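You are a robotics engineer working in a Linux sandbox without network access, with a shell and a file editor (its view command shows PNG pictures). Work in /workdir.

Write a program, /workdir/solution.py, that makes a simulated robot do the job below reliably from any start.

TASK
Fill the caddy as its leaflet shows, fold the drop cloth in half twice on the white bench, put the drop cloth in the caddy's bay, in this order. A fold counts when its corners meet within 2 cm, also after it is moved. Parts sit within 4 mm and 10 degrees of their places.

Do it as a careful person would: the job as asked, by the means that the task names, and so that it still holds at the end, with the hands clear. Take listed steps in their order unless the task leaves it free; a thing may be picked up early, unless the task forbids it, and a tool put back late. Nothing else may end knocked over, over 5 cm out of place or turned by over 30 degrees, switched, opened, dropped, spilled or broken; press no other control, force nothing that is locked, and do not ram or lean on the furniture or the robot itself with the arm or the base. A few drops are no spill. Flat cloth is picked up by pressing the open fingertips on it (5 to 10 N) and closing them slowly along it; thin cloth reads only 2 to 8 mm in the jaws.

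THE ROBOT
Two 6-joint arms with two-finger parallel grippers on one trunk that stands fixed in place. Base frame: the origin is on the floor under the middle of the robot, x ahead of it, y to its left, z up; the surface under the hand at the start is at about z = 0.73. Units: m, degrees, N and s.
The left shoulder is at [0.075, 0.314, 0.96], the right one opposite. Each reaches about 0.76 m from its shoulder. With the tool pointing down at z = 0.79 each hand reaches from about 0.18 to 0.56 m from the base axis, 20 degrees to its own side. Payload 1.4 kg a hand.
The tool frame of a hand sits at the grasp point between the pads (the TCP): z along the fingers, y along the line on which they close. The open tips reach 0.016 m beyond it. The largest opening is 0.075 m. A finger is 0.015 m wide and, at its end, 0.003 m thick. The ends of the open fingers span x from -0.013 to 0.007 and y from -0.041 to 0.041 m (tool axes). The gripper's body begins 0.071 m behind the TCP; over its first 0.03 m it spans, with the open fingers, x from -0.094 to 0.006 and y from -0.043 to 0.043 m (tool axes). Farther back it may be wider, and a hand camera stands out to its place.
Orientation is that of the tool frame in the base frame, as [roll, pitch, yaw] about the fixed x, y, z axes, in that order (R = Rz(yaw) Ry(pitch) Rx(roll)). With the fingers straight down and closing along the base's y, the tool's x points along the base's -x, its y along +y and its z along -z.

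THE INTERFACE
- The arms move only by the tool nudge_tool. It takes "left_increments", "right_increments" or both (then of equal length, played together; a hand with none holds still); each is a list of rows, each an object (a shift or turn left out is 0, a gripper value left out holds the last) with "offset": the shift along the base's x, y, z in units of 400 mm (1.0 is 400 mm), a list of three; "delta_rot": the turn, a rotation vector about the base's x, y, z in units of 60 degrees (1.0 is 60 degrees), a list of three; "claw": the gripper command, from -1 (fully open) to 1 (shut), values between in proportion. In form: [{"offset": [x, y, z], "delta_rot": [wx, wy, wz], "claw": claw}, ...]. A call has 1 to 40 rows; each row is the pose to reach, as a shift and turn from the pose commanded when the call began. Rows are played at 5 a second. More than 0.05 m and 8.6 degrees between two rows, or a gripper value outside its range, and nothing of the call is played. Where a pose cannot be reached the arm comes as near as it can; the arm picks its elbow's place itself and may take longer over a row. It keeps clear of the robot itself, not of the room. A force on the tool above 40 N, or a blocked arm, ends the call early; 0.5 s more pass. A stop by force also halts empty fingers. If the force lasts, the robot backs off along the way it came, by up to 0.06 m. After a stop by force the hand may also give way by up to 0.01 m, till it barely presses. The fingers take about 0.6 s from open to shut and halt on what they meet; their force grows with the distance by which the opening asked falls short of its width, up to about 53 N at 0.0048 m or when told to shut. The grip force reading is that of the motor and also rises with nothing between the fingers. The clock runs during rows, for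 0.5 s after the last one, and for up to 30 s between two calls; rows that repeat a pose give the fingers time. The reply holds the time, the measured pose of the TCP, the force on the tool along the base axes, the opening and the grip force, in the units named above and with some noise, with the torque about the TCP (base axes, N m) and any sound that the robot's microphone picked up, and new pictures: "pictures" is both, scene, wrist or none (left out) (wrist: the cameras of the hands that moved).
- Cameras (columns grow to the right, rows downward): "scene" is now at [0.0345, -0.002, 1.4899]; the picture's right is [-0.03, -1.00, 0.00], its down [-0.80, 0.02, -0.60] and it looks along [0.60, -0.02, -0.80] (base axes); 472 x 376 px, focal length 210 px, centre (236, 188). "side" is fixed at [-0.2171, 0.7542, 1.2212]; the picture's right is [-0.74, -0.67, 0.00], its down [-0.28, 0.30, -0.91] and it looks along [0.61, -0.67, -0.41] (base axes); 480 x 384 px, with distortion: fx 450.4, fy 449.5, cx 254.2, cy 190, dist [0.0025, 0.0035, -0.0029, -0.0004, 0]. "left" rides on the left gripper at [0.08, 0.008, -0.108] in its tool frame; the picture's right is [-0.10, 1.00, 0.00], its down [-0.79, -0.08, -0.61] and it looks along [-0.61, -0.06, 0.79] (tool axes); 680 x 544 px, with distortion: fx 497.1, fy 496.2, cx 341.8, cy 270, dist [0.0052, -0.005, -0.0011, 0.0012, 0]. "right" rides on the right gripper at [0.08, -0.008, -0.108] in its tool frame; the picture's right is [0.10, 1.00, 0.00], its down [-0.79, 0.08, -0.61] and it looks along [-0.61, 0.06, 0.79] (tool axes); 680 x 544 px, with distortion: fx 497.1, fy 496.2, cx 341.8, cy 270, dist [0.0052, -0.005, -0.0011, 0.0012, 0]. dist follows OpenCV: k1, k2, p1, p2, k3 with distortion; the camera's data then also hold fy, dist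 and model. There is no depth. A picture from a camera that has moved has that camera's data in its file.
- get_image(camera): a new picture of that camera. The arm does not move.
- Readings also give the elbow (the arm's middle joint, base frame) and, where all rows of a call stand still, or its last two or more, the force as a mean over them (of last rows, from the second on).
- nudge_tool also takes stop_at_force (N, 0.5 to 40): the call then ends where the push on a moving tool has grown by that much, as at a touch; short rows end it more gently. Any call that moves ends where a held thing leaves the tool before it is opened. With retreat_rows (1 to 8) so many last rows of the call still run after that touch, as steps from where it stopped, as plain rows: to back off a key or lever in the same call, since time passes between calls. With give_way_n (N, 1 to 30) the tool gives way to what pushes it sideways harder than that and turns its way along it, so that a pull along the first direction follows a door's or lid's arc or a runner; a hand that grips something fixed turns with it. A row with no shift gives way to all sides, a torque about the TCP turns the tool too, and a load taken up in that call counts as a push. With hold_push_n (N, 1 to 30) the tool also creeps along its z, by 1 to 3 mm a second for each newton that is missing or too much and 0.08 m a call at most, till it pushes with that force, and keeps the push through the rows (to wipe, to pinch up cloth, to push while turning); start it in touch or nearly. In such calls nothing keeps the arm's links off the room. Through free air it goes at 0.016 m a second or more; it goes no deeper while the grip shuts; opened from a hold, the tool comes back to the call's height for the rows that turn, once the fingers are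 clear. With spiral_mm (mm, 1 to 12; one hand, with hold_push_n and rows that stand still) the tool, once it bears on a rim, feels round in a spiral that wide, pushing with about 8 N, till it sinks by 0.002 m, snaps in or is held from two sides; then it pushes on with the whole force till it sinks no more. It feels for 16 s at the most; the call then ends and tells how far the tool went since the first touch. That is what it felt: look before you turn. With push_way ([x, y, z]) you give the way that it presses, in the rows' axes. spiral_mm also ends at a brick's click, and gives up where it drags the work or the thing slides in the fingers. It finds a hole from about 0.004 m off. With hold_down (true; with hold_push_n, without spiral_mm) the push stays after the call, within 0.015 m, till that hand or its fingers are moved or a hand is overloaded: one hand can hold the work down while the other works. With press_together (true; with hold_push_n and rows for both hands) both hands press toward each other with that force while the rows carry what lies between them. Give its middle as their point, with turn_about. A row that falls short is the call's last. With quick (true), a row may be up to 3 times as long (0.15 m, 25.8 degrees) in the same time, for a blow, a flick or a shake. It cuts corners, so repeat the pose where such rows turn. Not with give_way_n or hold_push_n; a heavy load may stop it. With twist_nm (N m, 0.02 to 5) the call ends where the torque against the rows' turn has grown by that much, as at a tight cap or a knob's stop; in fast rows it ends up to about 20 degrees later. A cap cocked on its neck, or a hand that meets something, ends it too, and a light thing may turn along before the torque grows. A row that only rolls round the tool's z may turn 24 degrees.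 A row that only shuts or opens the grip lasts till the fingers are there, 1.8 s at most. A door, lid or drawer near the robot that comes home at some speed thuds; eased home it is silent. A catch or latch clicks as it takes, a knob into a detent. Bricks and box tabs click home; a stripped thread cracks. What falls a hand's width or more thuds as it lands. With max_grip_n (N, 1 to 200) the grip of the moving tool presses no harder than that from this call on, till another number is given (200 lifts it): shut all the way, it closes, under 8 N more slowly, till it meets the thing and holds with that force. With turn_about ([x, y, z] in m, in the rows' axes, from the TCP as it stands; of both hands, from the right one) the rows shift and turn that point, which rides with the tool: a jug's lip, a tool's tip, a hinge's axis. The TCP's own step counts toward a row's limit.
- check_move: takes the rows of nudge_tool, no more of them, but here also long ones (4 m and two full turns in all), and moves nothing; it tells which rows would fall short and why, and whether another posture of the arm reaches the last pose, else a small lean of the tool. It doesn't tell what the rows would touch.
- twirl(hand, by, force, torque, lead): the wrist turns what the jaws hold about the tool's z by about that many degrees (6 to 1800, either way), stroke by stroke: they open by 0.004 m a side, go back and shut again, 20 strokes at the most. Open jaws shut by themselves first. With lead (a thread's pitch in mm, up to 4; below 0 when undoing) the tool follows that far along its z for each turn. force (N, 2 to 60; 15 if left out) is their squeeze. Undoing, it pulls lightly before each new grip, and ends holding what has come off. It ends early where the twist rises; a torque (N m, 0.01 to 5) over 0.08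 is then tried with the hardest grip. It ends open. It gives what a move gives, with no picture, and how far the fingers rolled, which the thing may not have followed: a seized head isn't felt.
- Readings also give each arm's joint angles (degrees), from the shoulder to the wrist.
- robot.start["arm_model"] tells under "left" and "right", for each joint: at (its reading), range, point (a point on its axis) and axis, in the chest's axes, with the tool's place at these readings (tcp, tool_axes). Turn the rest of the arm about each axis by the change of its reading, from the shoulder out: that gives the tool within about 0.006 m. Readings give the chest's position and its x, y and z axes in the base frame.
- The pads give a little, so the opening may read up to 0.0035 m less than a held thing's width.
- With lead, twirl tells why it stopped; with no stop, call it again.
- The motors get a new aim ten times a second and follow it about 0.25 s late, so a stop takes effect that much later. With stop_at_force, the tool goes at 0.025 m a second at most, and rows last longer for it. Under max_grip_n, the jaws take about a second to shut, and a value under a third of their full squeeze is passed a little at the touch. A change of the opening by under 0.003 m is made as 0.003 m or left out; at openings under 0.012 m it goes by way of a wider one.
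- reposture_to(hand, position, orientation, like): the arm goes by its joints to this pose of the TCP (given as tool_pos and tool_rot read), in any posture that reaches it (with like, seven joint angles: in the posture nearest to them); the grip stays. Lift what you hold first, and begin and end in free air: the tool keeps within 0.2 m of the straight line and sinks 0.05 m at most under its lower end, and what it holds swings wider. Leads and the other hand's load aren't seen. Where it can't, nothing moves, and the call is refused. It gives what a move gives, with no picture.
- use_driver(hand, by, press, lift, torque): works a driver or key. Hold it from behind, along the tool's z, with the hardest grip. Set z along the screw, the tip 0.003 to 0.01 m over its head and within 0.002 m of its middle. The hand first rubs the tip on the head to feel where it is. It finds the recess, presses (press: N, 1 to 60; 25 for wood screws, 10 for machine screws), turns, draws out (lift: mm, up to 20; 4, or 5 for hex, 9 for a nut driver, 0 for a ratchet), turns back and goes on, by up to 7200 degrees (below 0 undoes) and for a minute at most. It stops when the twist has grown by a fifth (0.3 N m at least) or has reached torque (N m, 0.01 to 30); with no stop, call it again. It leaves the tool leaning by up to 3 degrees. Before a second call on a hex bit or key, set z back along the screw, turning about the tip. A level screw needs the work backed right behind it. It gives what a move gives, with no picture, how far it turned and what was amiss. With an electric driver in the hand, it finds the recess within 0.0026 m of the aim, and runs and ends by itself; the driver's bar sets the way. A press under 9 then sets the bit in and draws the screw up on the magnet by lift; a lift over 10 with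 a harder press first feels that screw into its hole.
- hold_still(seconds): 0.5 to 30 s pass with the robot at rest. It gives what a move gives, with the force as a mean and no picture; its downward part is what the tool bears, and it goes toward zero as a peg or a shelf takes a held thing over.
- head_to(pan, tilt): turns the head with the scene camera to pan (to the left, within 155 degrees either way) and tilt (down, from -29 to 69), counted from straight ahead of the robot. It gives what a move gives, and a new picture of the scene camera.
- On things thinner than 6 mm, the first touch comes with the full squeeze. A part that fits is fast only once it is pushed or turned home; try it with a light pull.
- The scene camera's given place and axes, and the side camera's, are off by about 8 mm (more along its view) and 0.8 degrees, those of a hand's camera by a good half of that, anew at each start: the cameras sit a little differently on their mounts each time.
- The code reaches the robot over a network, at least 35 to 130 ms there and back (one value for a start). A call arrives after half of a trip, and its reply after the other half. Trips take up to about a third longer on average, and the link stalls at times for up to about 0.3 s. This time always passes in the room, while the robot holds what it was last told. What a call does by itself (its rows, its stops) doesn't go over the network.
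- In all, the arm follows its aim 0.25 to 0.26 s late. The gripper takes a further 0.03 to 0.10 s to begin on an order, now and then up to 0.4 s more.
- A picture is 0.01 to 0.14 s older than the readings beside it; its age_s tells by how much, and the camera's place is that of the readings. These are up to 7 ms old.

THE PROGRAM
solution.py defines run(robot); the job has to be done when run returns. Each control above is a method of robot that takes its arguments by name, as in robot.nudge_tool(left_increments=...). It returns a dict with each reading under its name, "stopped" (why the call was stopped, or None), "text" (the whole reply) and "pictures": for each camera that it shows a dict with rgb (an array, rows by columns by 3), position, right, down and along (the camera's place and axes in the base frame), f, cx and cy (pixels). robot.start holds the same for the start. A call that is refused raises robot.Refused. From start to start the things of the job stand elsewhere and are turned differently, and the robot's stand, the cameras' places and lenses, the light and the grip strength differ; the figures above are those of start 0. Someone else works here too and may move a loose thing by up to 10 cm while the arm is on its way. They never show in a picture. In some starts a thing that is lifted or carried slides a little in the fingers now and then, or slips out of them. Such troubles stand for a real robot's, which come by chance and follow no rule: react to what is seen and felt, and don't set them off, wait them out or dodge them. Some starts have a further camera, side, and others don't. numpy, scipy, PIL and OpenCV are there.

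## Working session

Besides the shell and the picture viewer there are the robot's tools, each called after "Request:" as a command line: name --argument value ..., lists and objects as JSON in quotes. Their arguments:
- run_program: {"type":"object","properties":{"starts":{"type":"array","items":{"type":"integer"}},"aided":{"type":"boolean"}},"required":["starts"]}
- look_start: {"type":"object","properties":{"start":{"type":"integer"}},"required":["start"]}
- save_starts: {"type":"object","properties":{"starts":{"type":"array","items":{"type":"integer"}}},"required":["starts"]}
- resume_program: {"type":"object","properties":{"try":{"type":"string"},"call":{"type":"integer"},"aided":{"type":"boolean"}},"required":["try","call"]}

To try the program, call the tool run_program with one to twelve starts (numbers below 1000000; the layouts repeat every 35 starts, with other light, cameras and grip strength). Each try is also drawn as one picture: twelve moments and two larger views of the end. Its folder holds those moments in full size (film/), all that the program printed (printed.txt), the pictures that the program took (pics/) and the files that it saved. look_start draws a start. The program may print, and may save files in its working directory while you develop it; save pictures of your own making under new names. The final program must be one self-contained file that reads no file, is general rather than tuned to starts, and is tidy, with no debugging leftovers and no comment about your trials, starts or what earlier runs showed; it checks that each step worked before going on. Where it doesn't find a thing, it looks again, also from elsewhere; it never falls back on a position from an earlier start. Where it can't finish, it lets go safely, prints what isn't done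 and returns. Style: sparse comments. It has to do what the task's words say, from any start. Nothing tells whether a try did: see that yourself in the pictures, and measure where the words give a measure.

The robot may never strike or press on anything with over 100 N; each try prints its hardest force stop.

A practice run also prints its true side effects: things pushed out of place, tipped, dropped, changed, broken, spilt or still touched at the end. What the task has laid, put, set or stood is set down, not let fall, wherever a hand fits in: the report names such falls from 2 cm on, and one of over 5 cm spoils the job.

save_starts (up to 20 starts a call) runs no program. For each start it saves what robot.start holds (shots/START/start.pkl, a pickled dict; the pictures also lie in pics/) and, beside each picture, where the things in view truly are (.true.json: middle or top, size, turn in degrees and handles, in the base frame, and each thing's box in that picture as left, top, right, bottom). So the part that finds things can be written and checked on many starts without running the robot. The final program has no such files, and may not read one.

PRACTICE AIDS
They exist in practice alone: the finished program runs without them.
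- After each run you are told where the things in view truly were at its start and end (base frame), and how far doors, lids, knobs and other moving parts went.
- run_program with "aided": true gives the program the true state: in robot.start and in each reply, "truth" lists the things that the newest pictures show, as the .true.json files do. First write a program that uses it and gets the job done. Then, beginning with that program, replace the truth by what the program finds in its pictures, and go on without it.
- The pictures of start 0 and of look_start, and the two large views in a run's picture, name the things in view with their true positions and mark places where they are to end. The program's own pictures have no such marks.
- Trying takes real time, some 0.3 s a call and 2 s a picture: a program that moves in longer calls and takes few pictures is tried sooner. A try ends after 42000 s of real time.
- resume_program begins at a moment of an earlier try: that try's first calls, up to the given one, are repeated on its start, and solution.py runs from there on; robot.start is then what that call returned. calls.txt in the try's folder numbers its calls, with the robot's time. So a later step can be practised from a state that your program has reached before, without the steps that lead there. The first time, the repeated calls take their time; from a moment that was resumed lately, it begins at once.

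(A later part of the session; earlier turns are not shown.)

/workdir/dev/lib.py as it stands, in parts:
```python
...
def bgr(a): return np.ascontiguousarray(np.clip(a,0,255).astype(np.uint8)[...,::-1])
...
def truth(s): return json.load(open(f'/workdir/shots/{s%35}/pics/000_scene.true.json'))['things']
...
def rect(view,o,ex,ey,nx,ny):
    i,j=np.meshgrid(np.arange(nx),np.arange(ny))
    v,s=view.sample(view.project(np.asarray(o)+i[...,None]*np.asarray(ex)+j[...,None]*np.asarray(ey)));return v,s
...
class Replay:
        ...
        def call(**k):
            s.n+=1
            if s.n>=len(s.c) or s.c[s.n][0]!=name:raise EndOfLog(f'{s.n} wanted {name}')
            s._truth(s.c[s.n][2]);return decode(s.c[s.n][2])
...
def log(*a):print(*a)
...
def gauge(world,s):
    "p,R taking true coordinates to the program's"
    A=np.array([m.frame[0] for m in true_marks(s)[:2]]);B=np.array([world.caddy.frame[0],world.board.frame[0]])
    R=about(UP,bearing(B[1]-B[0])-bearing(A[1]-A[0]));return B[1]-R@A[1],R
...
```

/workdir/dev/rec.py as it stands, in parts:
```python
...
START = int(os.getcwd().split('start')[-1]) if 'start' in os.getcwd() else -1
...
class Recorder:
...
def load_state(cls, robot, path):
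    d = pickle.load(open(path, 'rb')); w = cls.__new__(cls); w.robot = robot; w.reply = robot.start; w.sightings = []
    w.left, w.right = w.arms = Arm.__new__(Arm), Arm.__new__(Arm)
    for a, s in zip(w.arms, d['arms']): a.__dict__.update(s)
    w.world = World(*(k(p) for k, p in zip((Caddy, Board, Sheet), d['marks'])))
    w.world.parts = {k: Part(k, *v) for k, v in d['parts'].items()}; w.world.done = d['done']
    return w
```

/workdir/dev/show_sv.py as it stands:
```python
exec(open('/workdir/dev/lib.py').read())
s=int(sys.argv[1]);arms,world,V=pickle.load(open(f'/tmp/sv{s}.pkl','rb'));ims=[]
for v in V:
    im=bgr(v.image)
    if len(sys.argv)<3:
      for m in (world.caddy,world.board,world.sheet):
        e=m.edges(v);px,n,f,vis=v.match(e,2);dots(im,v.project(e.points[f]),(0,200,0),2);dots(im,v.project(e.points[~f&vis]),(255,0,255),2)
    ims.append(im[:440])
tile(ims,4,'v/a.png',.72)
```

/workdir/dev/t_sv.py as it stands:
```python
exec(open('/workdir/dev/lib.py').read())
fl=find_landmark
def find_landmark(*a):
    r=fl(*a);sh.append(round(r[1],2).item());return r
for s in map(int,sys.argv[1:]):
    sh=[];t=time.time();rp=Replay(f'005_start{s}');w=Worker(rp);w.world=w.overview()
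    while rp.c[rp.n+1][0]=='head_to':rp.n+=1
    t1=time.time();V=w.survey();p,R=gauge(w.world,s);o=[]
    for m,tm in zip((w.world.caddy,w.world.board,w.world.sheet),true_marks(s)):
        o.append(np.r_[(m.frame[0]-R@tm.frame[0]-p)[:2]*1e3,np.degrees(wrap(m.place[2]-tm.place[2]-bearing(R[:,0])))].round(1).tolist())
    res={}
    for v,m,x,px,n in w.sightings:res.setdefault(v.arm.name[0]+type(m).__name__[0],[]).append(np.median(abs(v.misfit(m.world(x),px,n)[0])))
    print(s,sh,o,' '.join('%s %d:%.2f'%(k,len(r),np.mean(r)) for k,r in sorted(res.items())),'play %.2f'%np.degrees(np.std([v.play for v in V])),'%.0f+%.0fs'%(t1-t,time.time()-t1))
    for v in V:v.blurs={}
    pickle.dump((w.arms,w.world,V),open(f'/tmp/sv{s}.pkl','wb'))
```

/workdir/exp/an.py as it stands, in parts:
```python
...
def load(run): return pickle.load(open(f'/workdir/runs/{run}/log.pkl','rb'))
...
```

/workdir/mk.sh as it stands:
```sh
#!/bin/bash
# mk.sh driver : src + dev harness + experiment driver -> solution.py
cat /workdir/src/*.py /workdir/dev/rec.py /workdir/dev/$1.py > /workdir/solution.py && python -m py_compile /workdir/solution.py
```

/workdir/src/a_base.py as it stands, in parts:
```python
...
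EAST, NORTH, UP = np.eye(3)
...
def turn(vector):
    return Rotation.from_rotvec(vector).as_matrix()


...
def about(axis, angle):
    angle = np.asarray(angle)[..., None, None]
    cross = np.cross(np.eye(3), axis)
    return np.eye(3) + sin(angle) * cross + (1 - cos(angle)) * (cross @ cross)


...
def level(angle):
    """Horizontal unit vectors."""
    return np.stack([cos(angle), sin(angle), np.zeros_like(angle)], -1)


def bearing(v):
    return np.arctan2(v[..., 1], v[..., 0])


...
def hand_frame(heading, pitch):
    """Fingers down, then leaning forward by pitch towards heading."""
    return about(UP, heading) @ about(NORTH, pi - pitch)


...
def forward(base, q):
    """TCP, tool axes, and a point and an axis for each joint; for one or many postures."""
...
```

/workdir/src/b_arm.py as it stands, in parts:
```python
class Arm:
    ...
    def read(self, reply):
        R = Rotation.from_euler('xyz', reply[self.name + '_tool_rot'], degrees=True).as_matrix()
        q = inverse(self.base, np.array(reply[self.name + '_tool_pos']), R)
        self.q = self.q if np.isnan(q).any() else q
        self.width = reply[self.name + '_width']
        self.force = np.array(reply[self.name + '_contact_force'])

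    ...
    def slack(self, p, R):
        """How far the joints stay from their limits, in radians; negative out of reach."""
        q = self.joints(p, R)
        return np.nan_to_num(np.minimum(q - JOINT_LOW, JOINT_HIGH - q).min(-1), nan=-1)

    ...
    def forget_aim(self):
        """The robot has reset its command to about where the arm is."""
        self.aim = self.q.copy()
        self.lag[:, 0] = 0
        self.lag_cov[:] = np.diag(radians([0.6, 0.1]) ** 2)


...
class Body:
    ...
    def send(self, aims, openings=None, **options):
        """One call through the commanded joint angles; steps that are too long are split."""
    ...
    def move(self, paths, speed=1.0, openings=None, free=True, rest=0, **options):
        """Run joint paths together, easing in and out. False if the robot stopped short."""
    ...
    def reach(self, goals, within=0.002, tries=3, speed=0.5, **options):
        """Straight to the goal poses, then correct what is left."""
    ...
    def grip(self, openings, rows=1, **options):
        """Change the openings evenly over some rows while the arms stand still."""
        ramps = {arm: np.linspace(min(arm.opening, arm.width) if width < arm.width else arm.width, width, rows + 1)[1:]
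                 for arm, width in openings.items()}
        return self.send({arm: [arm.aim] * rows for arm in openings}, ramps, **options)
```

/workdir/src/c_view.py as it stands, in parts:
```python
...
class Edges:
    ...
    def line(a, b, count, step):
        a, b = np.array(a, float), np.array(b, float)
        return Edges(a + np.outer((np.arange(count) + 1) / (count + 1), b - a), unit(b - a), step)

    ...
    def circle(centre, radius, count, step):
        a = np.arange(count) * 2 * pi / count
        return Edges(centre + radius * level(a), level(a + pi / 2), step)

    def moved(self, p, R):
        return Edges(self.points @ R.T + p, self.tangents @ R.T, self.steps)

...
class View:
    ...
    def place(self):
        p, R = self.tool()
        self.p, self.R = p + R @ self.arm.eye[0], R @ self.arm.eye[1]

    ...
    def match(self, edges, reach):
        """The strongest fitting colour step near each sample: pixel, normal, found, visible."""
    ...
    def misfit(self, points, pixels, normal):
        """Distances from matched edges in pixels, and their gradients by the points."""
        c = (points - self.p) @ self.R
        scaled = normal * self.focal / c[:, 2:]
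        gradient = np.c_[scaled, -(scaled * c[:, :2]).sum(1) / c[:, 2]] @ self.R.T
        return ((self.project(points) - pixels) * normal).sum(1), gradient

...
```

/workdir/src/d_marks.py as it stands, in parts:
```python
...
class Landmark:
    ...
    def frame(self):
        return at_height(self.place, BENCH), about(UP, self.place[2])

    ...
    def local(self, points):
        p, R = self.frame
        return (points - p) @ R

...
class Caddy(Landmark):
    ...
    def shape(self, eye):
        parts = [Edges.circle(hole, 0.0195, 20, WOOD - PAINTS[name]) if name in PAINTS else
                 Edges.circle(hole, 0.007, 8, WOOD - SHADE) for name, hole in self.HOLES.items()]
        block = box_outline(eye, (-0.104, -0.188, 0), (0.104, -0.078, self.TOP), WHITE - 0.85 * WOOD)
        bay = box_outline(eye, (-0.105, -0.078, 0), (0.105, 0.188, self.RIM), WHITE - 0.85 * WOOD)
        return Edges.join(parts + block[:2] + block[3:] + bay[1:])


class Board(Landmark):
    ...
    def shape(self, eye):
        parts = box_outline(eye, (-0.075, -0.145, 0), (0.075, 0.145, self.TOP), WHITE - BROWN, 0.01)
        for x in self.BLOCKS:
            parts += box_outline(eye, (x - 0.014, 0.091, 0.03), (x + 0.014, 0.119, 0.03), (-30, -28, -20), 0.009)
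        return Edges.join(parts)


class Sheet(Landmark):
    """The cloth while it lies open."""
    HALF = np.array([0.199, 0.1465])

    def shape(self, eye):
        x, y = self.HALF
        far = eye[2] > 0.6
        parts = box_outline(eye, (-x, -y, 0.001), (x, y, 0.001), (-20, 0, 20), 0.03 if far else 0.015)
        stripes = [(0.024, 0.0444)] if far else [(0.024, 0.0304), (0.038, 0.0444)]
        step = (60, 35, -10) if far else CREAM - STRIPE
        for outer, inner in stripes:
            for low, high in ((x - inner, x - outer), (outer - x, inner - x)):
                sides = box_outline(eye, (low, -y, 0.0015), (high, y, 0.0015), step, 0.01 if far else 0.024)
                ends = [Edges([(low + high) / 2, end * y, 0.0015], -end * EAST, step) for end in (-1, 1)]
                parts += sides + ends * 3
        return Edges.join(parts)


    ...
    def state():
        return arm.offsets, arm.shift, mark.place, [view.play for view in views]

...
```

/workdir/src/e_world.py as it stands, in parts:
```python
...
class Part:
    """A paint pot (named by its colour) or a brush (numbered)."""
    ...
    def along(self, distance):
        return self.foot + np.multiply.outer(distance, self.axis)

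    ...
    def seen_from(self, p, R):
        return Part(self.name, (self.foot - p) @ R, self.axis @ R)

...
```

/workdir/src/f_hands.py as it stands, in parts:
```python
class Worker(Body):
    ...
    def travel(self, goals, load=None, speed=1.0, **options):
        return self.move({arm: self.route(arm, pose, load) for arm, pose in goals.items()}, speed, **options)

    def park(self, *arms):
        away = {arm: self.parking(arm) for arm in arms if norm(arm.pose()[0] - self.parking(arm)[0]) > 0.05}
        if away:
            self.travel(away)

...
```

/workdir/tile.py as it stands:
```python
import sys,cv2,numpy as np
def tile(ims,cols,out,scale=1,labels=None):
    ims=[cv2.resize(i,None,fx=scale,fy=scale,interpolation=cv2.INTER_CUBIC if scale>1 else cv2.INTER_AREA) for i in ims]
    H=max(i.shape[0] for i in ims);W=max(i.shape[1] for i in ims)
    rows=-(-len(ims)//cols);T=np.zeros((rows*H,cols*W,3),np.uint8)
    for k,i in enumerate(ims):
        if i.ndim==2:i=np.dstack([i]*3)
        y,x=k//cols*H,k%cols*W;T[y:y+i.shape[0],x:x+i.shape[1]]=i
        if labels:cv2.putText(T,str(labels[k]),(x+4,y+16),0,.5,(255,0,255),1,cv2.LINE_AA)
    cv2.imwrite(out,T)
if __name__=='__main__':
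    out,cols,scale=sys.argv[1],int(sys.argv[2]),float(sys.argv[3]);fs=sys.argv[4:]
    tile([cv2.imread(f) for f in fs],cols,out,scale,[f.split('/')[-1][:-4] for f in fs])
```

```bash
cd /workdir && cat > /tmp/t.py <<'E'
exec(open('/workdir/dev/lib.py').read())
out={}
for s in (0,1,2,3,4,5,6,7,9,12,13,16):
    arms,world,V=pickle.load(open(f'/tmp/sv{s}.pkl','rb'))
    for v in V:
        for m in (world.board,world.sheet,world.caddy):
            L=m.shape(m.local(v.p));e=L.moved(*m.frame);px,n,f,vis=v.match(e,4);f&=norm(e.points-v.p,axis=1)<.45
            r,g=v.misfit(e.points,px,n);o=np.cross(e.tangents,UP);go=(g*o).sum(1)
            for i in np.flatnonzero(f):
                t=L.tangents[i];P=L.points[i]
                if abs(t[:2]).max()<.9999 or (m is world.caddy and i<144):continue
                ax=int(abs(t[0])>.5);out.setdefault((type(m).__name__,'xy'[ax],round(P[ax],4).item(),round(P[2],3).item(),int(np.sign(np.cross(t,UP)[ax]))),[]).append((g[i,2]/go[i],-r[i]/go[i]*1e3,s))
for k in sorted(out):
    a=np.array(out[k])
    if len(a)<40:continue
    x=least_squares(lambda x:x[0]*a[:,0]+x[1]-a[:,1],[0,0],loss='cauchy',f_scale=.3).x
    print(k,len(a),'out %.2f mad %.2f'%(np.median(a[:,1]),np.median(abs(a[:,1]-np.median(a[:,1])))),'dz %.2f dout %.2f (slope sd %.2f)'%(*x,a[:,0].std()))
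E
python /tmp/t.py; python dev/show_sv.py 16
```

```text
('Board', 'x', -0.075, 0.012, -1) 717 out 0.16 mad 0.43 dz -0.57 dout 0.33 (slope sd 0.21)
('Board', 'x', -0.066, 0.03, -1) 100 out 0.37 mad 0.39 dz 0.18 dout 0.35 (slope sd 0.28)
('Board', 'x', -0.038, 0.03, 1) 161 out 1.10 mad 0.40 dz 0.92 dout 1.32 (slope sd 0.33)
('Board', 'x', -0.014, 0.03, -1) 170 out 0.83 mad 0.41 dz 0.88 dout 0.78 (slope sd 0.34)
('Board', 'x', 0.014, 0.03, 1) 169 out 1.17 mad 0.31 dz 0.71 dout 1.21 (slope sd 0.32)
('Board', 'x', 0.038, 0.03, -1) 190 out 0.79 mad 0.32 dz 0.76 dout 0.86 (slope sd 0.34)
('Board', 'x', 0.066, 0.03, 1) 131 out 1.09 mad 0.19 dz -0.41 dout 1.15 (slope sd 0.22)
('Board', 'x', 0.075, 0.0, 1) 164 out -0.00 mad 0.10 dz 0.77 dout 0.06 (slope sd 0.14)
('Board', 'x', 0.075, 0.012, 1) 919 out 0.02 mad 0.11 dz -0.11 dout 0.06 (slope sd 0.22)
('Board', 'y', -0.145, 0.0, -1) 193 out 0.01 mad 0.09 dz 0.05 dout 0.02 (slope sd 0.10)
('Board', 'y', 0.091, 0.03, -1) 550 out 0.17 mad 0.18 dz -0.16 dout 0.08 (slope sd 0.24)
('Board', 'y', 0.119, 0.03, 1) 307 out 1.69 mad 0.28 dz 0.29 dout 1.54 (slope sd 0.22)
('Board', 'y', 0.145, 0.012, 1) 606 out 0.19 mad 0.21 dz -0.05 dout 0.21 (slope sd 0.22)
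('Caddy', 'x', -0.105, 0.0, -1) 52 out 0.10 mad 0.35 dz -0.00 dout 0.04 (slope sd 0.27)
('Caddy', 'x', -0.105, 0.036, -1) 642 out -0.32 mad 0.40 dz -0.75 dout 0.08 (slope sd 0.37)
('Caddy', 'x', -0.104, 0.024, -1) 389 out 0.00 mad 0.32 dz -0.98 dout 0.74 (slope sd 0.29)
('Caddy', 'x', 0.104, 0.024, 1) 171 out 0.16 mad 0.32 dz -0.53 dout 0.45 (slope sd 0.26)
('Caddy', 'x', 0.105, 0.0, 1) 87 out 0.20 mad 0.47 dz 5.59 dout 0.96 (slope sd 0.12)
('Caddy', 'x', 0.105, 0.036, 1) 374 out -0.38 mad 0.42 dz -0.25 dout -0.26 (slope sd 0.26)
('Caddy', 'y', -0.188, 0.0, -1) 149 out -0.40 mad 0.27 dz -0.30 dout -0.53 (slope sd 0.13)
('Caddy', 'y', -0.188, 0.024, -1) 376 out -0.30 mad 0.26 dz -0.18 dout -0.18 (slope sd 0.30)
('Caddy', 'y', 0.188, 0.036, 1) 68 out -0.57 mad 0.82 dz 1.55 dout -2.30 (slope sd 0.25)
('Sheet', 'x', -0.199, 0.001, -1) 163 out 0.04 mad 0.53 dz 0.32 dout -0.16 (slope sd 0.15)
('Sheet', 'x', -0.175, 0.002, -1) 204 out -0.06 mad 0.23 dz 0.34 dout -0.03 (slope sd 0.14)
('Sheet', 'x', -0.1686, 0.002, 1) 210 out 0.11 mad 0.19 dz 0.05 dout 0.09 (slope sd 0.14)
('Sheet', 'x', -0.161, 0.002, -1) 228 out 0.02 mad 0.22 dz 0.08 dout 0.04 (slope sd 0.14)
('Sheet', 'x', -0.1546, 0.002, 1) 229 out 0.07 mad 0.18 dz -0.18 dout 0.06 (slope sd 0.13)
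('Sheet', 'x', 0.1546, 0.002, -1) 321 out 0.02 mad 0.43 dz 0.44 dout 0.44 (slope sd 0.15)
('Sheet', 'x', 0.161, 0.002, 1) 310 out -0.01 mad 0.42 dz 0.08 dout -0.12 (slope sd 0.15)
('Sheet', 'x', 0.1686, 0.002, -1) 295 out 0.10 mad 0.38 dz -0.15 dout -0.07 (slope sd 0.15)
('Sheet', 'x', 0.175, 0.002, 1) 285 out 0.07 mad 0.44 dz -0.26 dout 0.32 (slope sd 0.15)
('Sheet', 'x', 0.199, 0.001, 1) 214 out 3.67 mad 1.09 dz 2.45 dout 1.55 (slope sd 0.18)
('Sheet', 'y', -0.1465, 0.001, -1) 782 out -0.03 mad 0.36 dz 0.13 dout -0.00 (slope sd 0.60)
('Sheet', 'y', -0.1465, 0.002, -1) 210 out 0.17 mad 0.33 dz -0.85 dout -0.08 (slope sd 0.50)
('Sheet', 'y', 0.1465, 0.001, 1) 989 out 0.02 mad 0.40 dz 0.30 dout 0.07 (slope sd 0.43)
('Sheet', 'y', 0.1465, 0.002, 1) 387 out 0.19 mad 0.53 dz -0.49 dout 0.11 (slope sd 0.53)
```

View /workdir/v/a.png

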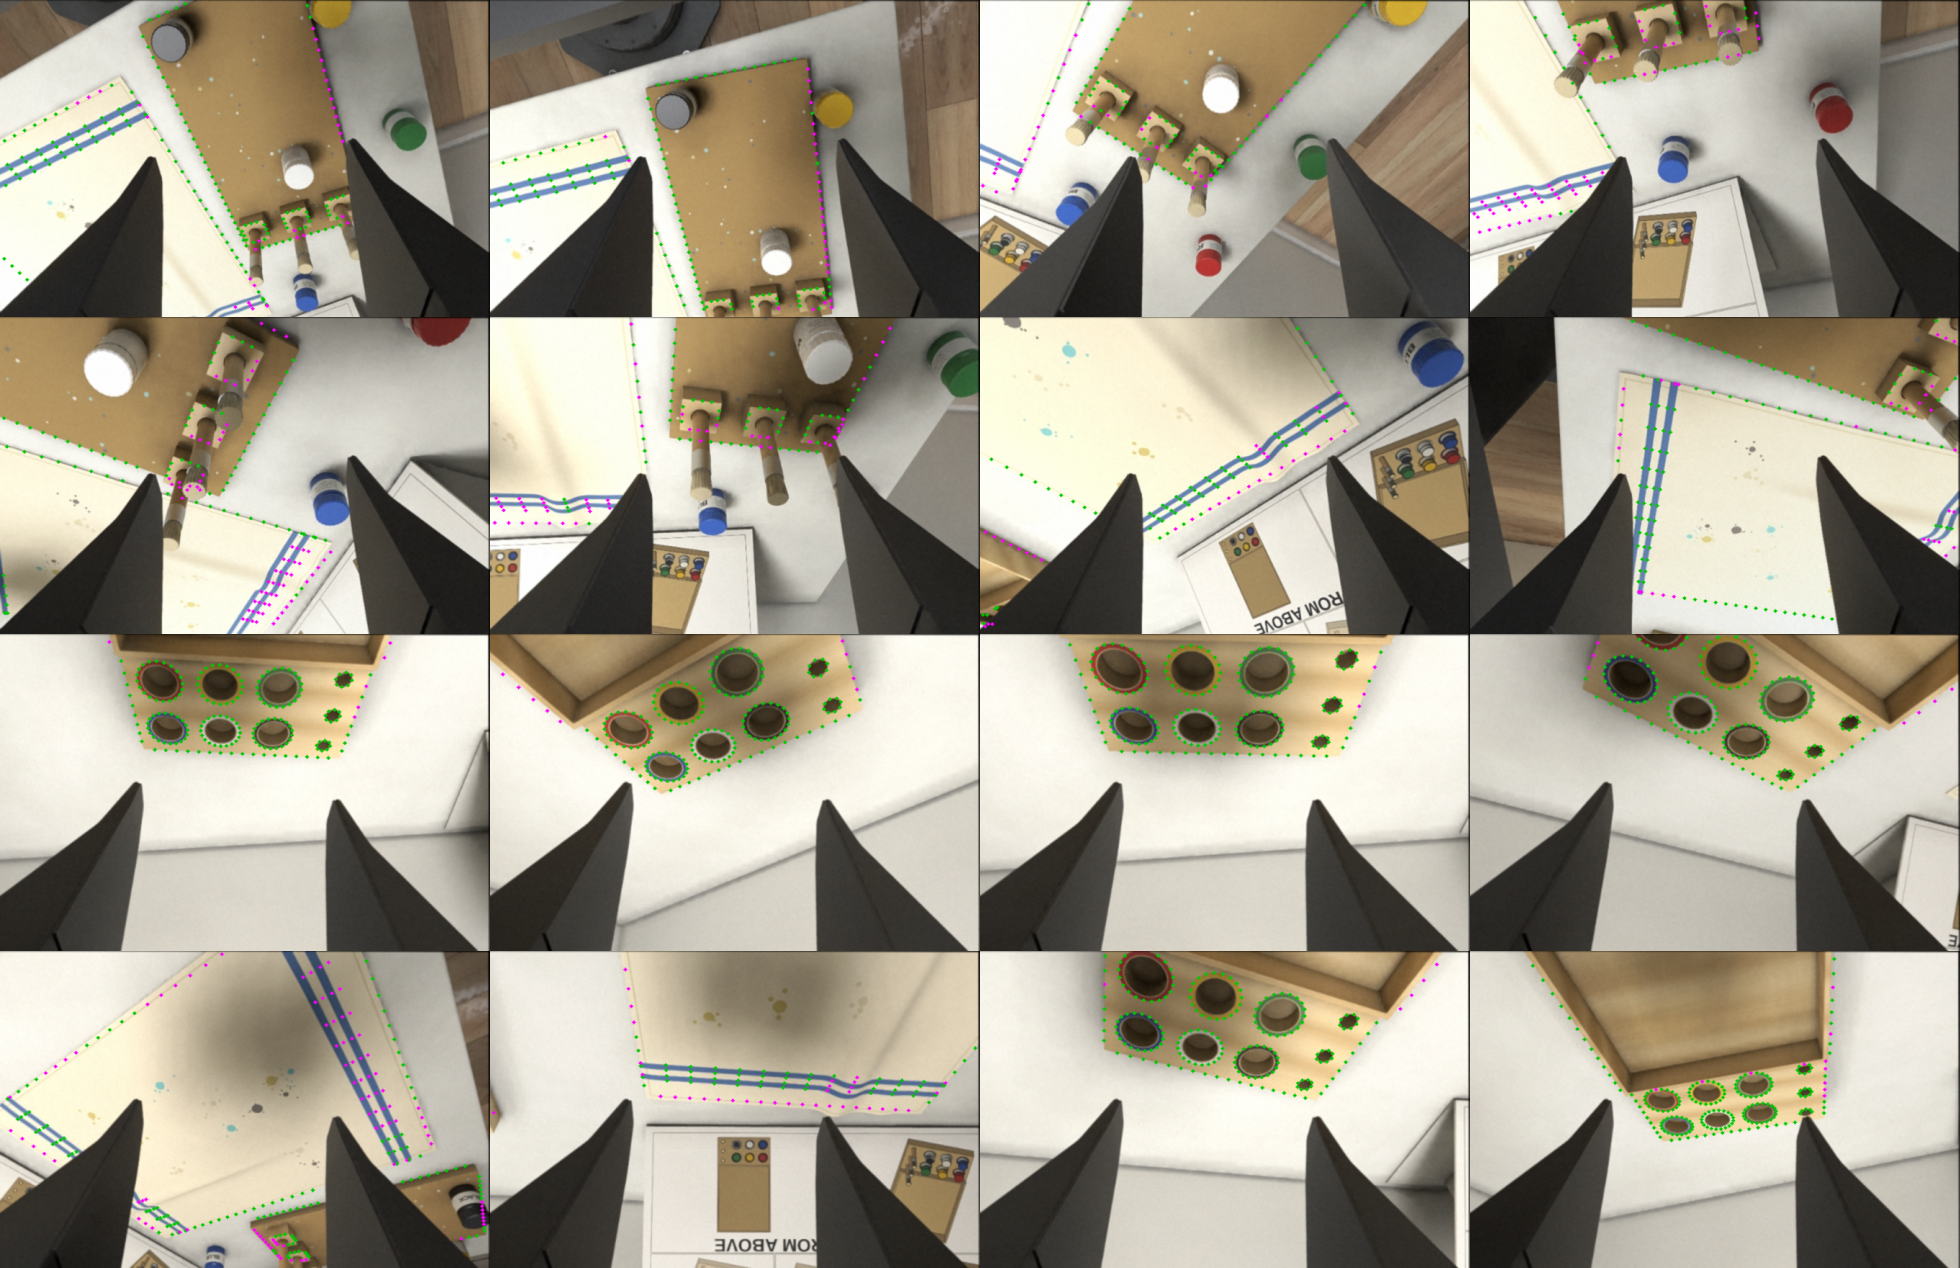

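```bash
cd /workdir && cat > /tmp/t.py <<'E'
exec(open('/workdir/dev/lib.py').read())
ims=[]
for s in (3,5):
    arms,world,V=pickle.load(open(f'/tmp/sv{s}.pkl','rb'));m=world.sheet;R=m.frame[1]
    for cx,cy in ((1,1),(1,-1),(-1,1),(-1,-1)):
        c=m.world([cx*.18,cy*.13,.0015]);best=None
        for v in V:
            im,sn=rect(v,c+R[:,0]*.04+R[:,1]*.04,-R[:,1]*.0002,-R[:,0]*.0002,400,400);k=sn.mean()-norm(c-v.p)
            if best is None or k>best[0]:best=(k,im,v)
        im=bgr((best[1]-60)*1.4);print(s,cx,cy,m.local(best[2].p))
        for x in (.199,.175,.1686,.161,.1546):
            for y in np.arange(.0965,.147,.01):cv2.circle(im,(int((cy*.13+.04-cy*y)/.0002),int((cx*.18+.04-cx*x)/.0002)),2,(255,0,255),-1)
        ims.append(im)
tile(ims,4,'v/a.png',1)
E
python /tmp/t.py
```

```text
3 1 1 [-0.0415  0.3696  0.2867]
3 1 -1 [-0.0932 -0.3074  0.2627]
3 -1 1 [-0.1997  0.2692  0.2913]
3 -1 -1 [-0.1868 -0.2052  0.2936]
5 1 1 [-0.0621  0.1033  0.2597]
5 1 -1 [-0.12   -0.1669  0.2392]
5 -1 1 [-0.2204  0.2174  0.2938]
5 -1 -1 [-0.2204  0.2174  0.2938]
```

View /workdir/v/a.png

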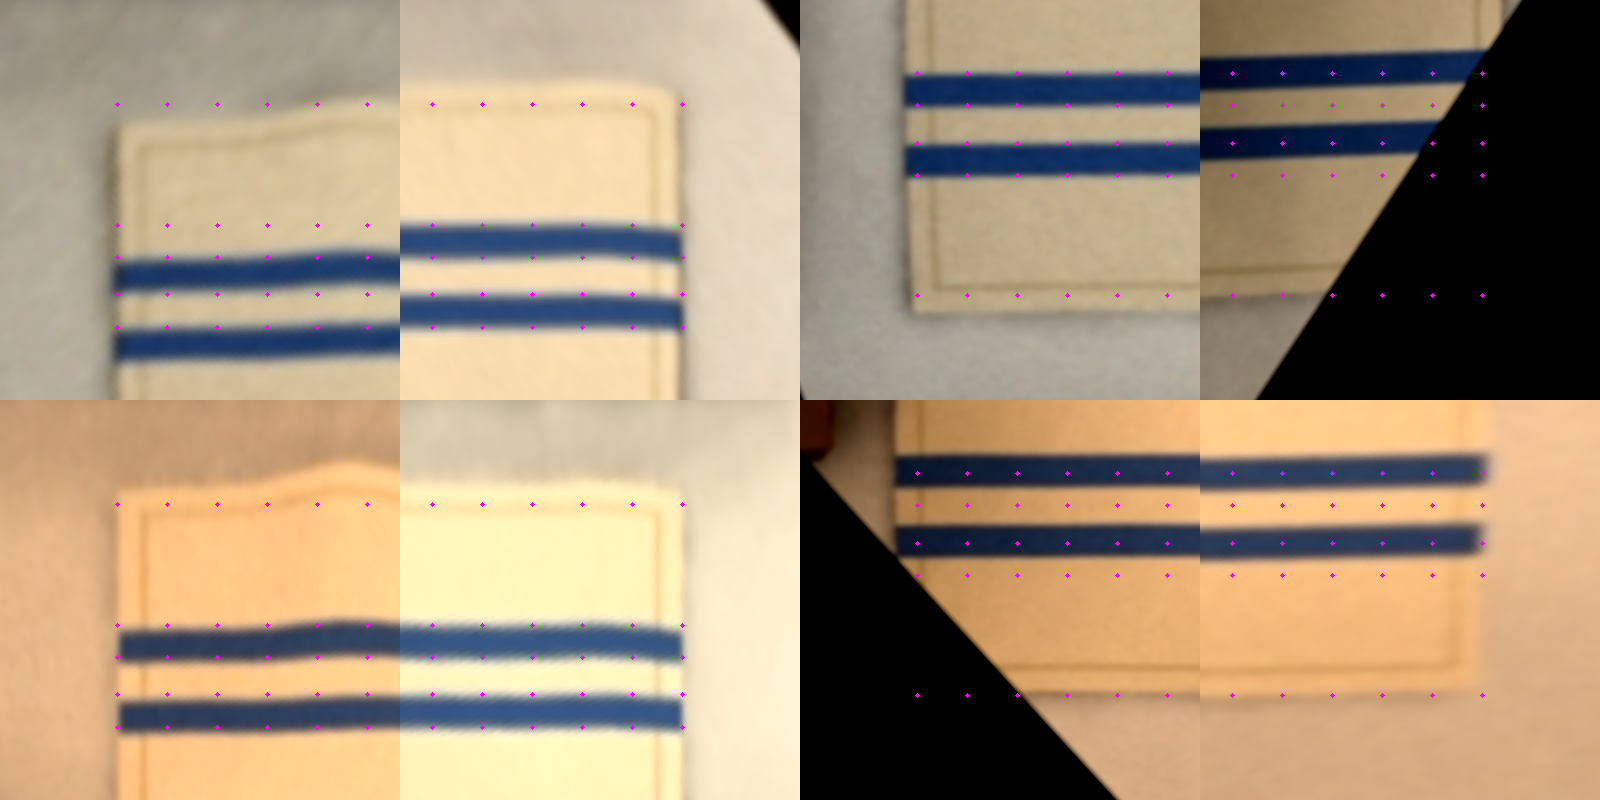

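```bash
cd /workdir && python - <<'E'
s=open('src/d_marks.py').read()
s=s.replace("np.array([0.199, 0.1465])","np.array([0.1995, 0.1472])").replace("[(0.024, 0.0444)] if far else [(0.024, 0.0304), (0.038, 0.0444)]","[(0.0276, 0.048)] if far else [(0.0276, 0.034), (0.0416, 0.048)]").replace("(x - 0.014, 0.091, 0.03), (x + 0.014, 0.119, 0.03)","(x - 0.015, 0.0905, 0.03), (x + 0.015, 0.1205, 0.03)")
open('src/d_marks.py','w').write(s)
E
sed -i 's/round(r\[1\],2).item()/int(100*r[1])/' dev/t_sv.py
export OMP_NUM_THREADS=1 OPENBLAS_NUM_THREADS=1; python dev/t_sv.py 0 1 2 3 4 5 > /tmp/o1 2>&1 & python dev/t_sv.py 6 7 9 12 13 16 >/tmp/o2 2>&1; wait; cat /tmp/o1 /tmp/o2
```

```text
0 [80, 75, 87] [[0.1, -2.0, -0.6], [0.0, 0.0, -0.2], [-0.0, -1.7, -0.3]] lB 8:0.19 lS 8:0.43 rB 1:0.30 rC 7:0.35 rS 7:0.38 play 0.09 6+10s
1 [79, 75, 93] [[0.2, -5.1, 0.4], [0.0, 0.0, 0.4], [0.6, -2.2, 0.1]] lB 7:0.20 lS 8:0.42 rB 1:0.27 rC 6:0.41 rS 2:0.40 play 0.12 5+12s
2 [74, 66, 81] [[0.4, -3.1, 0.4], [0.0, 0.0, 0.4], [1.7, -2.0, 0.0]] lB 8:0.17 lS 7:0.50 rB 1:1.43 rC 7:0.40 rS 5:0.46 play 0.10 5+11s
3 [79, 80, 92] [[0.2, -2.2, 0.2], [0.0, 0.0, -0.2], [0.1, -1.8, -0.1]] lB 7:0.18 lC 2:0.22 lS 8:0.39 rB 1:0.19 rC 7:0.39 rS 7:0.35 play 0.10 5+10s
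4 [67, 58, 71] [[0.2, -2.0, -0.5], [0.0, 0.0, 0.0], [0.7, -2.2, 0.2]] lB 7:0.18 lC 1:0.79 lS 7:0.36 rB 1:0.29 rC 6:0.48 rS 7:0.56 play 0.11 6+12s
5 [76, 69, 72] [[0.2, -2.3, -0.3], [0.0, 0.0, -0.2], [0.0, -1.5, -0.1]] lB 8:0.21 lC 1:0.19 lS 8:0.39 rB 1:0.42 rC 6:0.36 rS 6:0.36 play 0.07 5+9s
6 [83, 65, 77] [[0.0, -0.4, -0.7], [0.0, 0.0, 0.1], [0.2, -0.7, -0.3]] lB 7:0.19 lC 1:0.22 lS 8:0.44 rB 1:0.35 rC 7:0.37 rS 6:0.28 play 0.10 5+11s
7 [82, 73, 82] [[0.1, -0.6, 0.1], [0.0, 0.0, 0.2], [0.3, -1.3, -0.1]] lB 8:0.25 lS 8:0.33 rB 1:0.64 rC 6:0.48 rS 6:0.42 play 0.12 6+10s
9 [84, 80, 72] [[0.1, -1.0, -0.4], [0.0, 0.0, 0.2], [1.1, -1.6, 0.1]] lB 8:0.14 lC 2:0.36 lS 8:0.35 rB 1:0.09 rC 7:0.46 rS 8:0.41 play 0.11 5+11s
12 [73, 73, 85] [[0.2, -1.9, 0.6], [0.0, 0.0, 0.6], [2.1, -1.0, 0.2]] lB 7:0.21 lS 8:0.52 rB 1:0.22 rC 6:0.47 rS 5:0.56 play 0.11 5+9s
13 [74, 72, 80] [[0.2, -1.2, -0.5], [0.0, 0.0, 0.1], [0.4, -1.0, -0.3]] lB 8:0.21 lS 7:0.72 rB 1:0.58 rC 6:0.34 rS 8:0.37 play 0.10 6+11s
16 [78, 80, 83] [[1.4, -7.3, 0.3], [0.0, 0.0, 0.6], [1.1, -0.5, -0.0]] lB 7:0.19 lS 8:0.34 rB 1:0.34 rC 6:0.30 rS 2:0.40 play 0.10 5+11s
```

```bash
cd /workdir
mkdir -p states && cat > dev/mkstates.py <<'E'
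exec(open('/workdir/dev/lib.py').read())
for s in (0,1,2,3,4,5,6,7,9,12,13,16):
    arms,world,V=pickle.load(open(f'/tmp/sv{s}.pkl','rb'));d=pickle.load(open(f'runs/005_start{s}/state.pkl','rb'))
    for a,x in zip(arms,d['arms']):x.update(offsets=a.offsets,shift=a.shift,eye=a.eye)
    d['marks']=[m.place for m in (world.caddy,world.board,world.sheet)]
    p,R=gauge(world,s);d['parts']={k:(x.foot,x.axis) for k,x in world.parts.items()};T={t['name']:t for t in truth(s)}
    for n,t in T.items():
        if 'pot' in n:
            ax=UP if t['tilt']<45 else level(radians(t['yaw']));x=Part(n.split()[0],t['centre']-ax*.022,ax).moved(p,R);d['parts'][x.name]=(x.foot,x.axis)
    pickle.dump(d,open(f'states/s{s}.pkl','wb'))
E
python dev/mkstates.py; cat >> dev/rec.py <<'E'
def corners_now(w, cams=('scene', 'side')):
    for c in cams:
        try: w.robot.get_image(camera=c)
        except Exception: pass
    t = w.robot.truth.get('drop cloth', {}); return np.array(t.get('own_corners', np.zeros((4, 3)))), t.get('top_z'), t.get('lies_open')
def note(w, tag, *arms):
    for a in arms or w.arms:
        p, R = a.pose(); log(w.robot.n, tag, a.name, 'p', p, 'pitch %.1f' % np.degrees(np.arccos(-R[2, 2])), 'F', a.force, 'w %.4f g %.1f' % (a.width, w.reply[a.name + '_grip_force']), 'stop', w.reply['stopped'])
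STIFF = np.array([80, 80, 80, 10, 10, 10.])
def push_aim(a, F):
    p, R, o, ax = forward(a.base, a.q + a.offsets); tau = np.cross(ax, p + R[:, 2] * .014 - o) @ F
    return a.q + a.lag[:, 0] + tau / STIFF + a.lag[:, 1] * np.clip(tau / STIFF / a.lag[:, 1], -1, 1)
def tip_pose(tip, heading, pitch):
    R = hand_frame(heading, pitch); pts = np.array([[.0065, 0, .0145], [-.0045, 0, .014]]) @ R.T
    return tip - pts[pts[:, 2].argmin()], R
E
cat > dev/x2.py <<'E'
def fold_test(w, opening, inside, how):
    sh = w.world.sheet; hx, hy = Sheet.HALF; tips = {}; ori = {}
    for a in w.arms:
        tips[a] = sh.world([hx - .014, a.side * (hy - inside - opening / 2), .001])
        for pitch in np.arange(20, 52, 2):
            hd = bearing(tips[a] - a.base) * .3
            if a.slack(*tip_pose(tips[a] + [0, 0, -.005], hd, radians(pitch))) > .06: break
        ori[a] = hd, radians(pitch); log(a.name, tips[a], np.degrees(ori[a]))
    at = lambda dz: {a: tip_pose(tips[a] + dz * UP, *ori[a]) for a in w.arms}
    w.travel(at(.04), openings={a: opening for a in w.arms}); w.reach(at(.012), pictures='wrist'); note(w, 'over')
    w.reach(at(-.002), tries=1, speed=.15, free=False); note(w, 'touch'); log(corners_now(w))
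    if how == 'hold':
        w.grip({a: opening for a in w.arms}, 8, hold_push_n=7, push_way=[0, 0, -1], pictures='wrist'); note(w, 'pressed'); log(w.reply['text'][-300:])
        w.grip({a: 0 for a in w.arms}, 10, hold_push_n=7, push_way=[0, 0, -1], pictures='wrist'); note(w, 'closed')
        for a in w.arms: a.forget_aim()
    else:
        q0 = {a: a.aim for a in w.arms}; goal = {a: push_aim(a, -how * UP) for a in w.arms}
        for a in w.arms: log('overdrive', forward(a.base, goal[a])[0] - forward(a.base, a.q)[0], np.degrees(goal[a] - a.q))
        w.send({a: list(np.linspace(a.aim, goal[a], 5)[1:]) + [goal[a]] * 3 for a in w.arms}, pictures='wrist'); note(w, 'pressed')
        w.grip({a: 0 for a in w.arms}, 10, pictures='wrist'); note(w, 'closed')
        w.send({a: list(np.linspace(a.aim, q0[a], 4)[1:]) for a in w.arms}); note(w, 'eased')
    log(corners_now(w))
    w.move({a: a.line([tip_pose(tips[a] + [-.015, 0, .05], *ori[a])]) for a in w.arms}, .3, pictures='wrist'); note(w, 'lifted'); log(corners_now(w))
    def pose(a, t):
        L = hx - .014; tip = sh.world([L * cos(t), a.side * (hy - inside - opening / 2 - .003), .008 + .8 * L * sin(t)])
        return tip_pose(tip, ori[a][0] * (1 - t / pi), ori[a][1] + (radians(END) - ori[a][1]) * t / pi)
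    END = 5 if sh.place[0] > .47 else -18
    for ts in ((.5, .8, 1.1, 1.4, 1.7), (2, 2.3, 2.6, 2.85), (3, pi)):
        w.move({a: a.line([pose(a, t) for t in ts]) for a in w.arms}, .4, pictures='wrist'); note(w, 'arc'); log(corners_now(w))
    w.grip({a: .03 for a in w.arms}, 4); log(corners_now(w))
    w.move({a: a.line([(a.pose()[0] + [0, 0, .12], a.pose()[1])]) for a in w.arms}, .4, pictures='wrist')
    w.park(*w.arms); log(corners_now(w))

def brush_test(w):
    a = w.left; W = w.world
    for i, spot, h in ((2, W.sheet.world([-.03, 0, .001]), .075), (1, W.board.world([.03, -.07, .012]), .075), (0, W.sheet.world([.05, -.06, .001]), .055)):
        b = W.parts[i]; R = hand_frame(bearing(b.foot - a.base), radians(28)); p = b.along(h)
        w.travel({a: (p + .05 * UP, R)}, openings={a: .034}); w.reach({a: (p + .035 * UP, R)}, pictures='wrist'); w.reach({a: (p, R)}, .001, speed=.25, pictures='wrist'); note(w, 'at', a)
        w.grip({a: 0}, 3, max_grip_n=20, pictures='wrist'); note(w, 'grip', a)
        load = b.seen_from(*a.pose()); log(load.foot, load.axis)
        w.move({a: a.line([(p + .035 * UP, R)])}, .2, pictures='wrist'); note(w, 'lift', a)
        R2 = about(UP, bearing(spot - a.base) - bearing(b.foot - a.base)); R2 = R2 @ turn(np.cross(R @ load.axis, UP)) @ R; p2 = spot - R2 @ load.foot
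        w.travel({a: (p2 + .025 * UP, R2)}, load); w.reach({a: (p2 + .006 * UP, R2)}, .001, speed=.25, pictures='wrist'); note(w, 'over', a)
        for dz in (.003, 0, -.003):
            w.reach({a: (p2 + dz * UP, R2)}, tries=1, speed=.1, free=False); note(w, 'down %.4f' % (p2[2] + dz), a)
        w.grip({a: .034}, 6, pictures='wrist'); note(w, 'open', a)
        w.move({a: a.line([(p2 + .06 * UP, R2)])}, .25, pictures='wrist'); W.parts[i] = Part(i, spot); corners_now(w, ('side',))
        log([(t['centre'], t['tilt']) for t in w.robot.fresh if 'brush' in t['name']])
    w.park(a); w.call('hold_still', seconds=3); corners_now(w, ('scene',)); log([(t['centre'], t['tilt']) for t in w.robot.fresh if 'brush' in t['name']])

def run(robot):
    w = load_state(Worker, Recorder(robot), f'/workdir/states/s{START}.pkl')
    try:
        {6: lambda: fold_test(w, .04, .005, 'hold'), 13: lambda: fold_test(w, .04, .005, 6), 9: lambda: fold_test(w, .04, -.01, 6), 12: lambda: brush_test(w)}[START]()
    except Exception:
        log(traceback.format_exc()); print('ERR')
E
./mk.sh x2
```

```text
(no output)
```

Request:
resume_program --try "005_start13" --call 11 --aided true

```text
start 13: the program ran to its end; ended at 66 s after 15 calls; force stops 0; side effects: drop cloth is still touched; picture: runs/006_start13/film.png
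truly, at the start (base frame, m): paint caddy middle [0.467, -0.285, 0.748], turned -172.0 degrees; red paint pot middle [0.314, 0.478, 0.752], turned 119.0 degrees; yellow paint pot middle [0.387, 0.371, 0.764], turned -169.0 degrees; green paint pot middle [0.574, 0.453, 0.752], turned -55.0 degrees; blue paint pot middle [0.566, 0.374, 0.752], turned -176.0 degrees; white paint pot middle [0.475, 0.53, 0.752], turned -91.0 degrees; black paint pot middle [0.427, 0.317, 0.764], turned -116.0 degrees; stencil brush middle [0.486, 0.424, 0.791], turned -94.0 degrees; stencil brush middle [0.483, 0.372, 0.791], turned -94.0 degrees; stencil brush middle [0.479, 0.32, 0.791], turned -94.0 degrees; drop cloth middle [0.445, 0.13, 0.731], its own corners [[0.245, 0.277, 0.731], [0.247, -0.018, 0.731], [0.643, -0.016, 0.731], [0.643, 0.275, 0.731]], 99% lying open; white bench top [0.545, -0.12, 0.73], turned -90.0 degrees; caddy's bay top [0.474, -0.34, 0.736], turned -172.0 degrees; brown project board middle [0.378, 0.38, 0.745], turned -94.0 degrees
truly, at the end (base frame, m): paint caddy middle [0.467, -0.285, 0.748], turned -172.0 degrees; red paint pot middle [0.314, 0.478, 0.752], turned 119.0 degrees; yellow paint pot middle [0.387, 0.371, 0.764], turned -169.0 degrees; green paint pot middle [0.574, 0.453, 0.752], turned -55.0 degrees; blue paint pot middle [0.566, 0.374, 0.752], turned -176.0 degrees; white paint pot middle [0.475, 0.53, 0.752], turned -91.0 degrees; black paint pot middle [0.427, 0.317, 0.764], turned -116.0 degrees; stencil brush middle [0.486, 0.424, 0.791], turned -94.0 degrees; stencil brush middle [0.483, 0.372, 0.791], turned -94.0 degrees; stencil brush middle [0.479, 0.32, 0.791], turned -94.0 degrees; drop cloth middle [0.447, 0.132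, 0.74], its own corners [[0.249, 0.277, 0.731], [0.254, -0.02, 0.731], [0.623, 0.017, 0.785], [0.628, 0.248, 0.756]], 93% lying open; white bench top [0.545, -0.12, 0.73], turned -90.0 degrees; caddy's bay top [0.474, -0.34, 0.736], turned -172.0 degrees; paint caddy leaflet middle [0.769, 0.144, 0.863], turned -89.0 degrees; brown project board middle [0.378, 0.38, 0.745], turned -94.0 degrees
ERR
```

```bash
cd /workdir; ls -d runs/006*; cat runs/006*/log.txt | tr -s ' ' | tr -d '\n' | sed 's/stop None/\n/g' | cut -c1-330
```

```text
runs/006_start13
left [0.6257 0.2599 0.731 ] [-1.2151 20. ]right [0.625 0.0155 0.731 ] [ 8.7548 38. ]4 over left p [0.6257 0.2591 0.7551] pitch 19.7 F [1.2 0.2 1.3] w 0.0400 g 0.0 
4 over right p [0.6217 0.0147 0.7583] pitch 38.2 F [ 9. 6.8 -2.4] w 0.0400 g 0.0 
5 touch left p [0.626 0.2595 0.748 ] pitch 19.7 F [1.5 0.4 5.9] w 0.0400 g 0.1 
5 touch right p [0.6275 0.0199 0.7578] pitch 39.9 F [-6.4 -4.3 2.4] w 0.0400 g 0.1 
(array([[ 0.245, 0.277, 0.731], [ 0.247, -0.018, 0.731], [ 0.643, -0.016, 0.731], [ 0.644, 0.275, 0.731]]), 0.74, 0.99)overdrive [-0.0325 0.0031 -0.0439] [ 0.0527 3.753 1.5648 2.2991 -0.0938 0.0562]overdrive [-0.0316 -0.0161 -0.0486] [-0.1082 3.6012 -0.0498 5.7074 1.3079 -0.05 ]8 pressed left p [0.6251 0.2588 0.7465] pitch 19.4 
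8 pressed right p [0.6193 0.0166 0.7445] pitch 37.4 F [6.6 5.3 6.1] w 0.0400 g 0.1 
9 closed left p [0.6255 0.2536 0.7461] pitch 19.5 F [ 5.9 -0.8 9.5] w 0.0027 g 18.9 
9 closed right p [0.6192 0.0215 0.7446] pitch 37.8 F [3.9 3.6 4. ] w 0.0022 g 13.6 
10 eased left p [0.6267 0.2542 0.7481] pitch 19.7 F [ 0.1 -0.4 4.5] w 0.0027 g 19.2 
10 eased right p [0.6214 0.0236 0.7481] pitch 38.4 F [-0.2 -0.1 0.5] w 0.0022 g 13.8 
(array([[ 0.249, 0.278, 0.731], [ 0.252, -0.019, 0.731], [ 0.636, 0.015, 0.733], [ 0.643, 0.255, 0.731]]), 0.746, 0.97)13 lifted left p [0.6105 0.2562 0.7891] pitch 19.5 F [10.8 -2.1 -2.1] w 0.0027 g 18.6 
13 lifted right p [0.61 0.0242 0.8017] pitch 39.0 F [10.2 5.8 -2.1] w 0.0022 g 13.4 
(array([[ 0.249, 0.277, 0.731], [ 0.254, -0.02 , 0.731], [ 0.623, 0.017, 0.785], [ 0.628, 0.248, 0.756]]), 0.796, 0.93)Traceback (most recent call last): File "solution.py", line 987, in run {6: lambda: fold_test(w, .04, .005, 'hold'), 13: lambda: fold_test(w, .04, .005, 6), 9: lambda: fold_test(w, .04, -.01, 6), 12: lambda: bru
```

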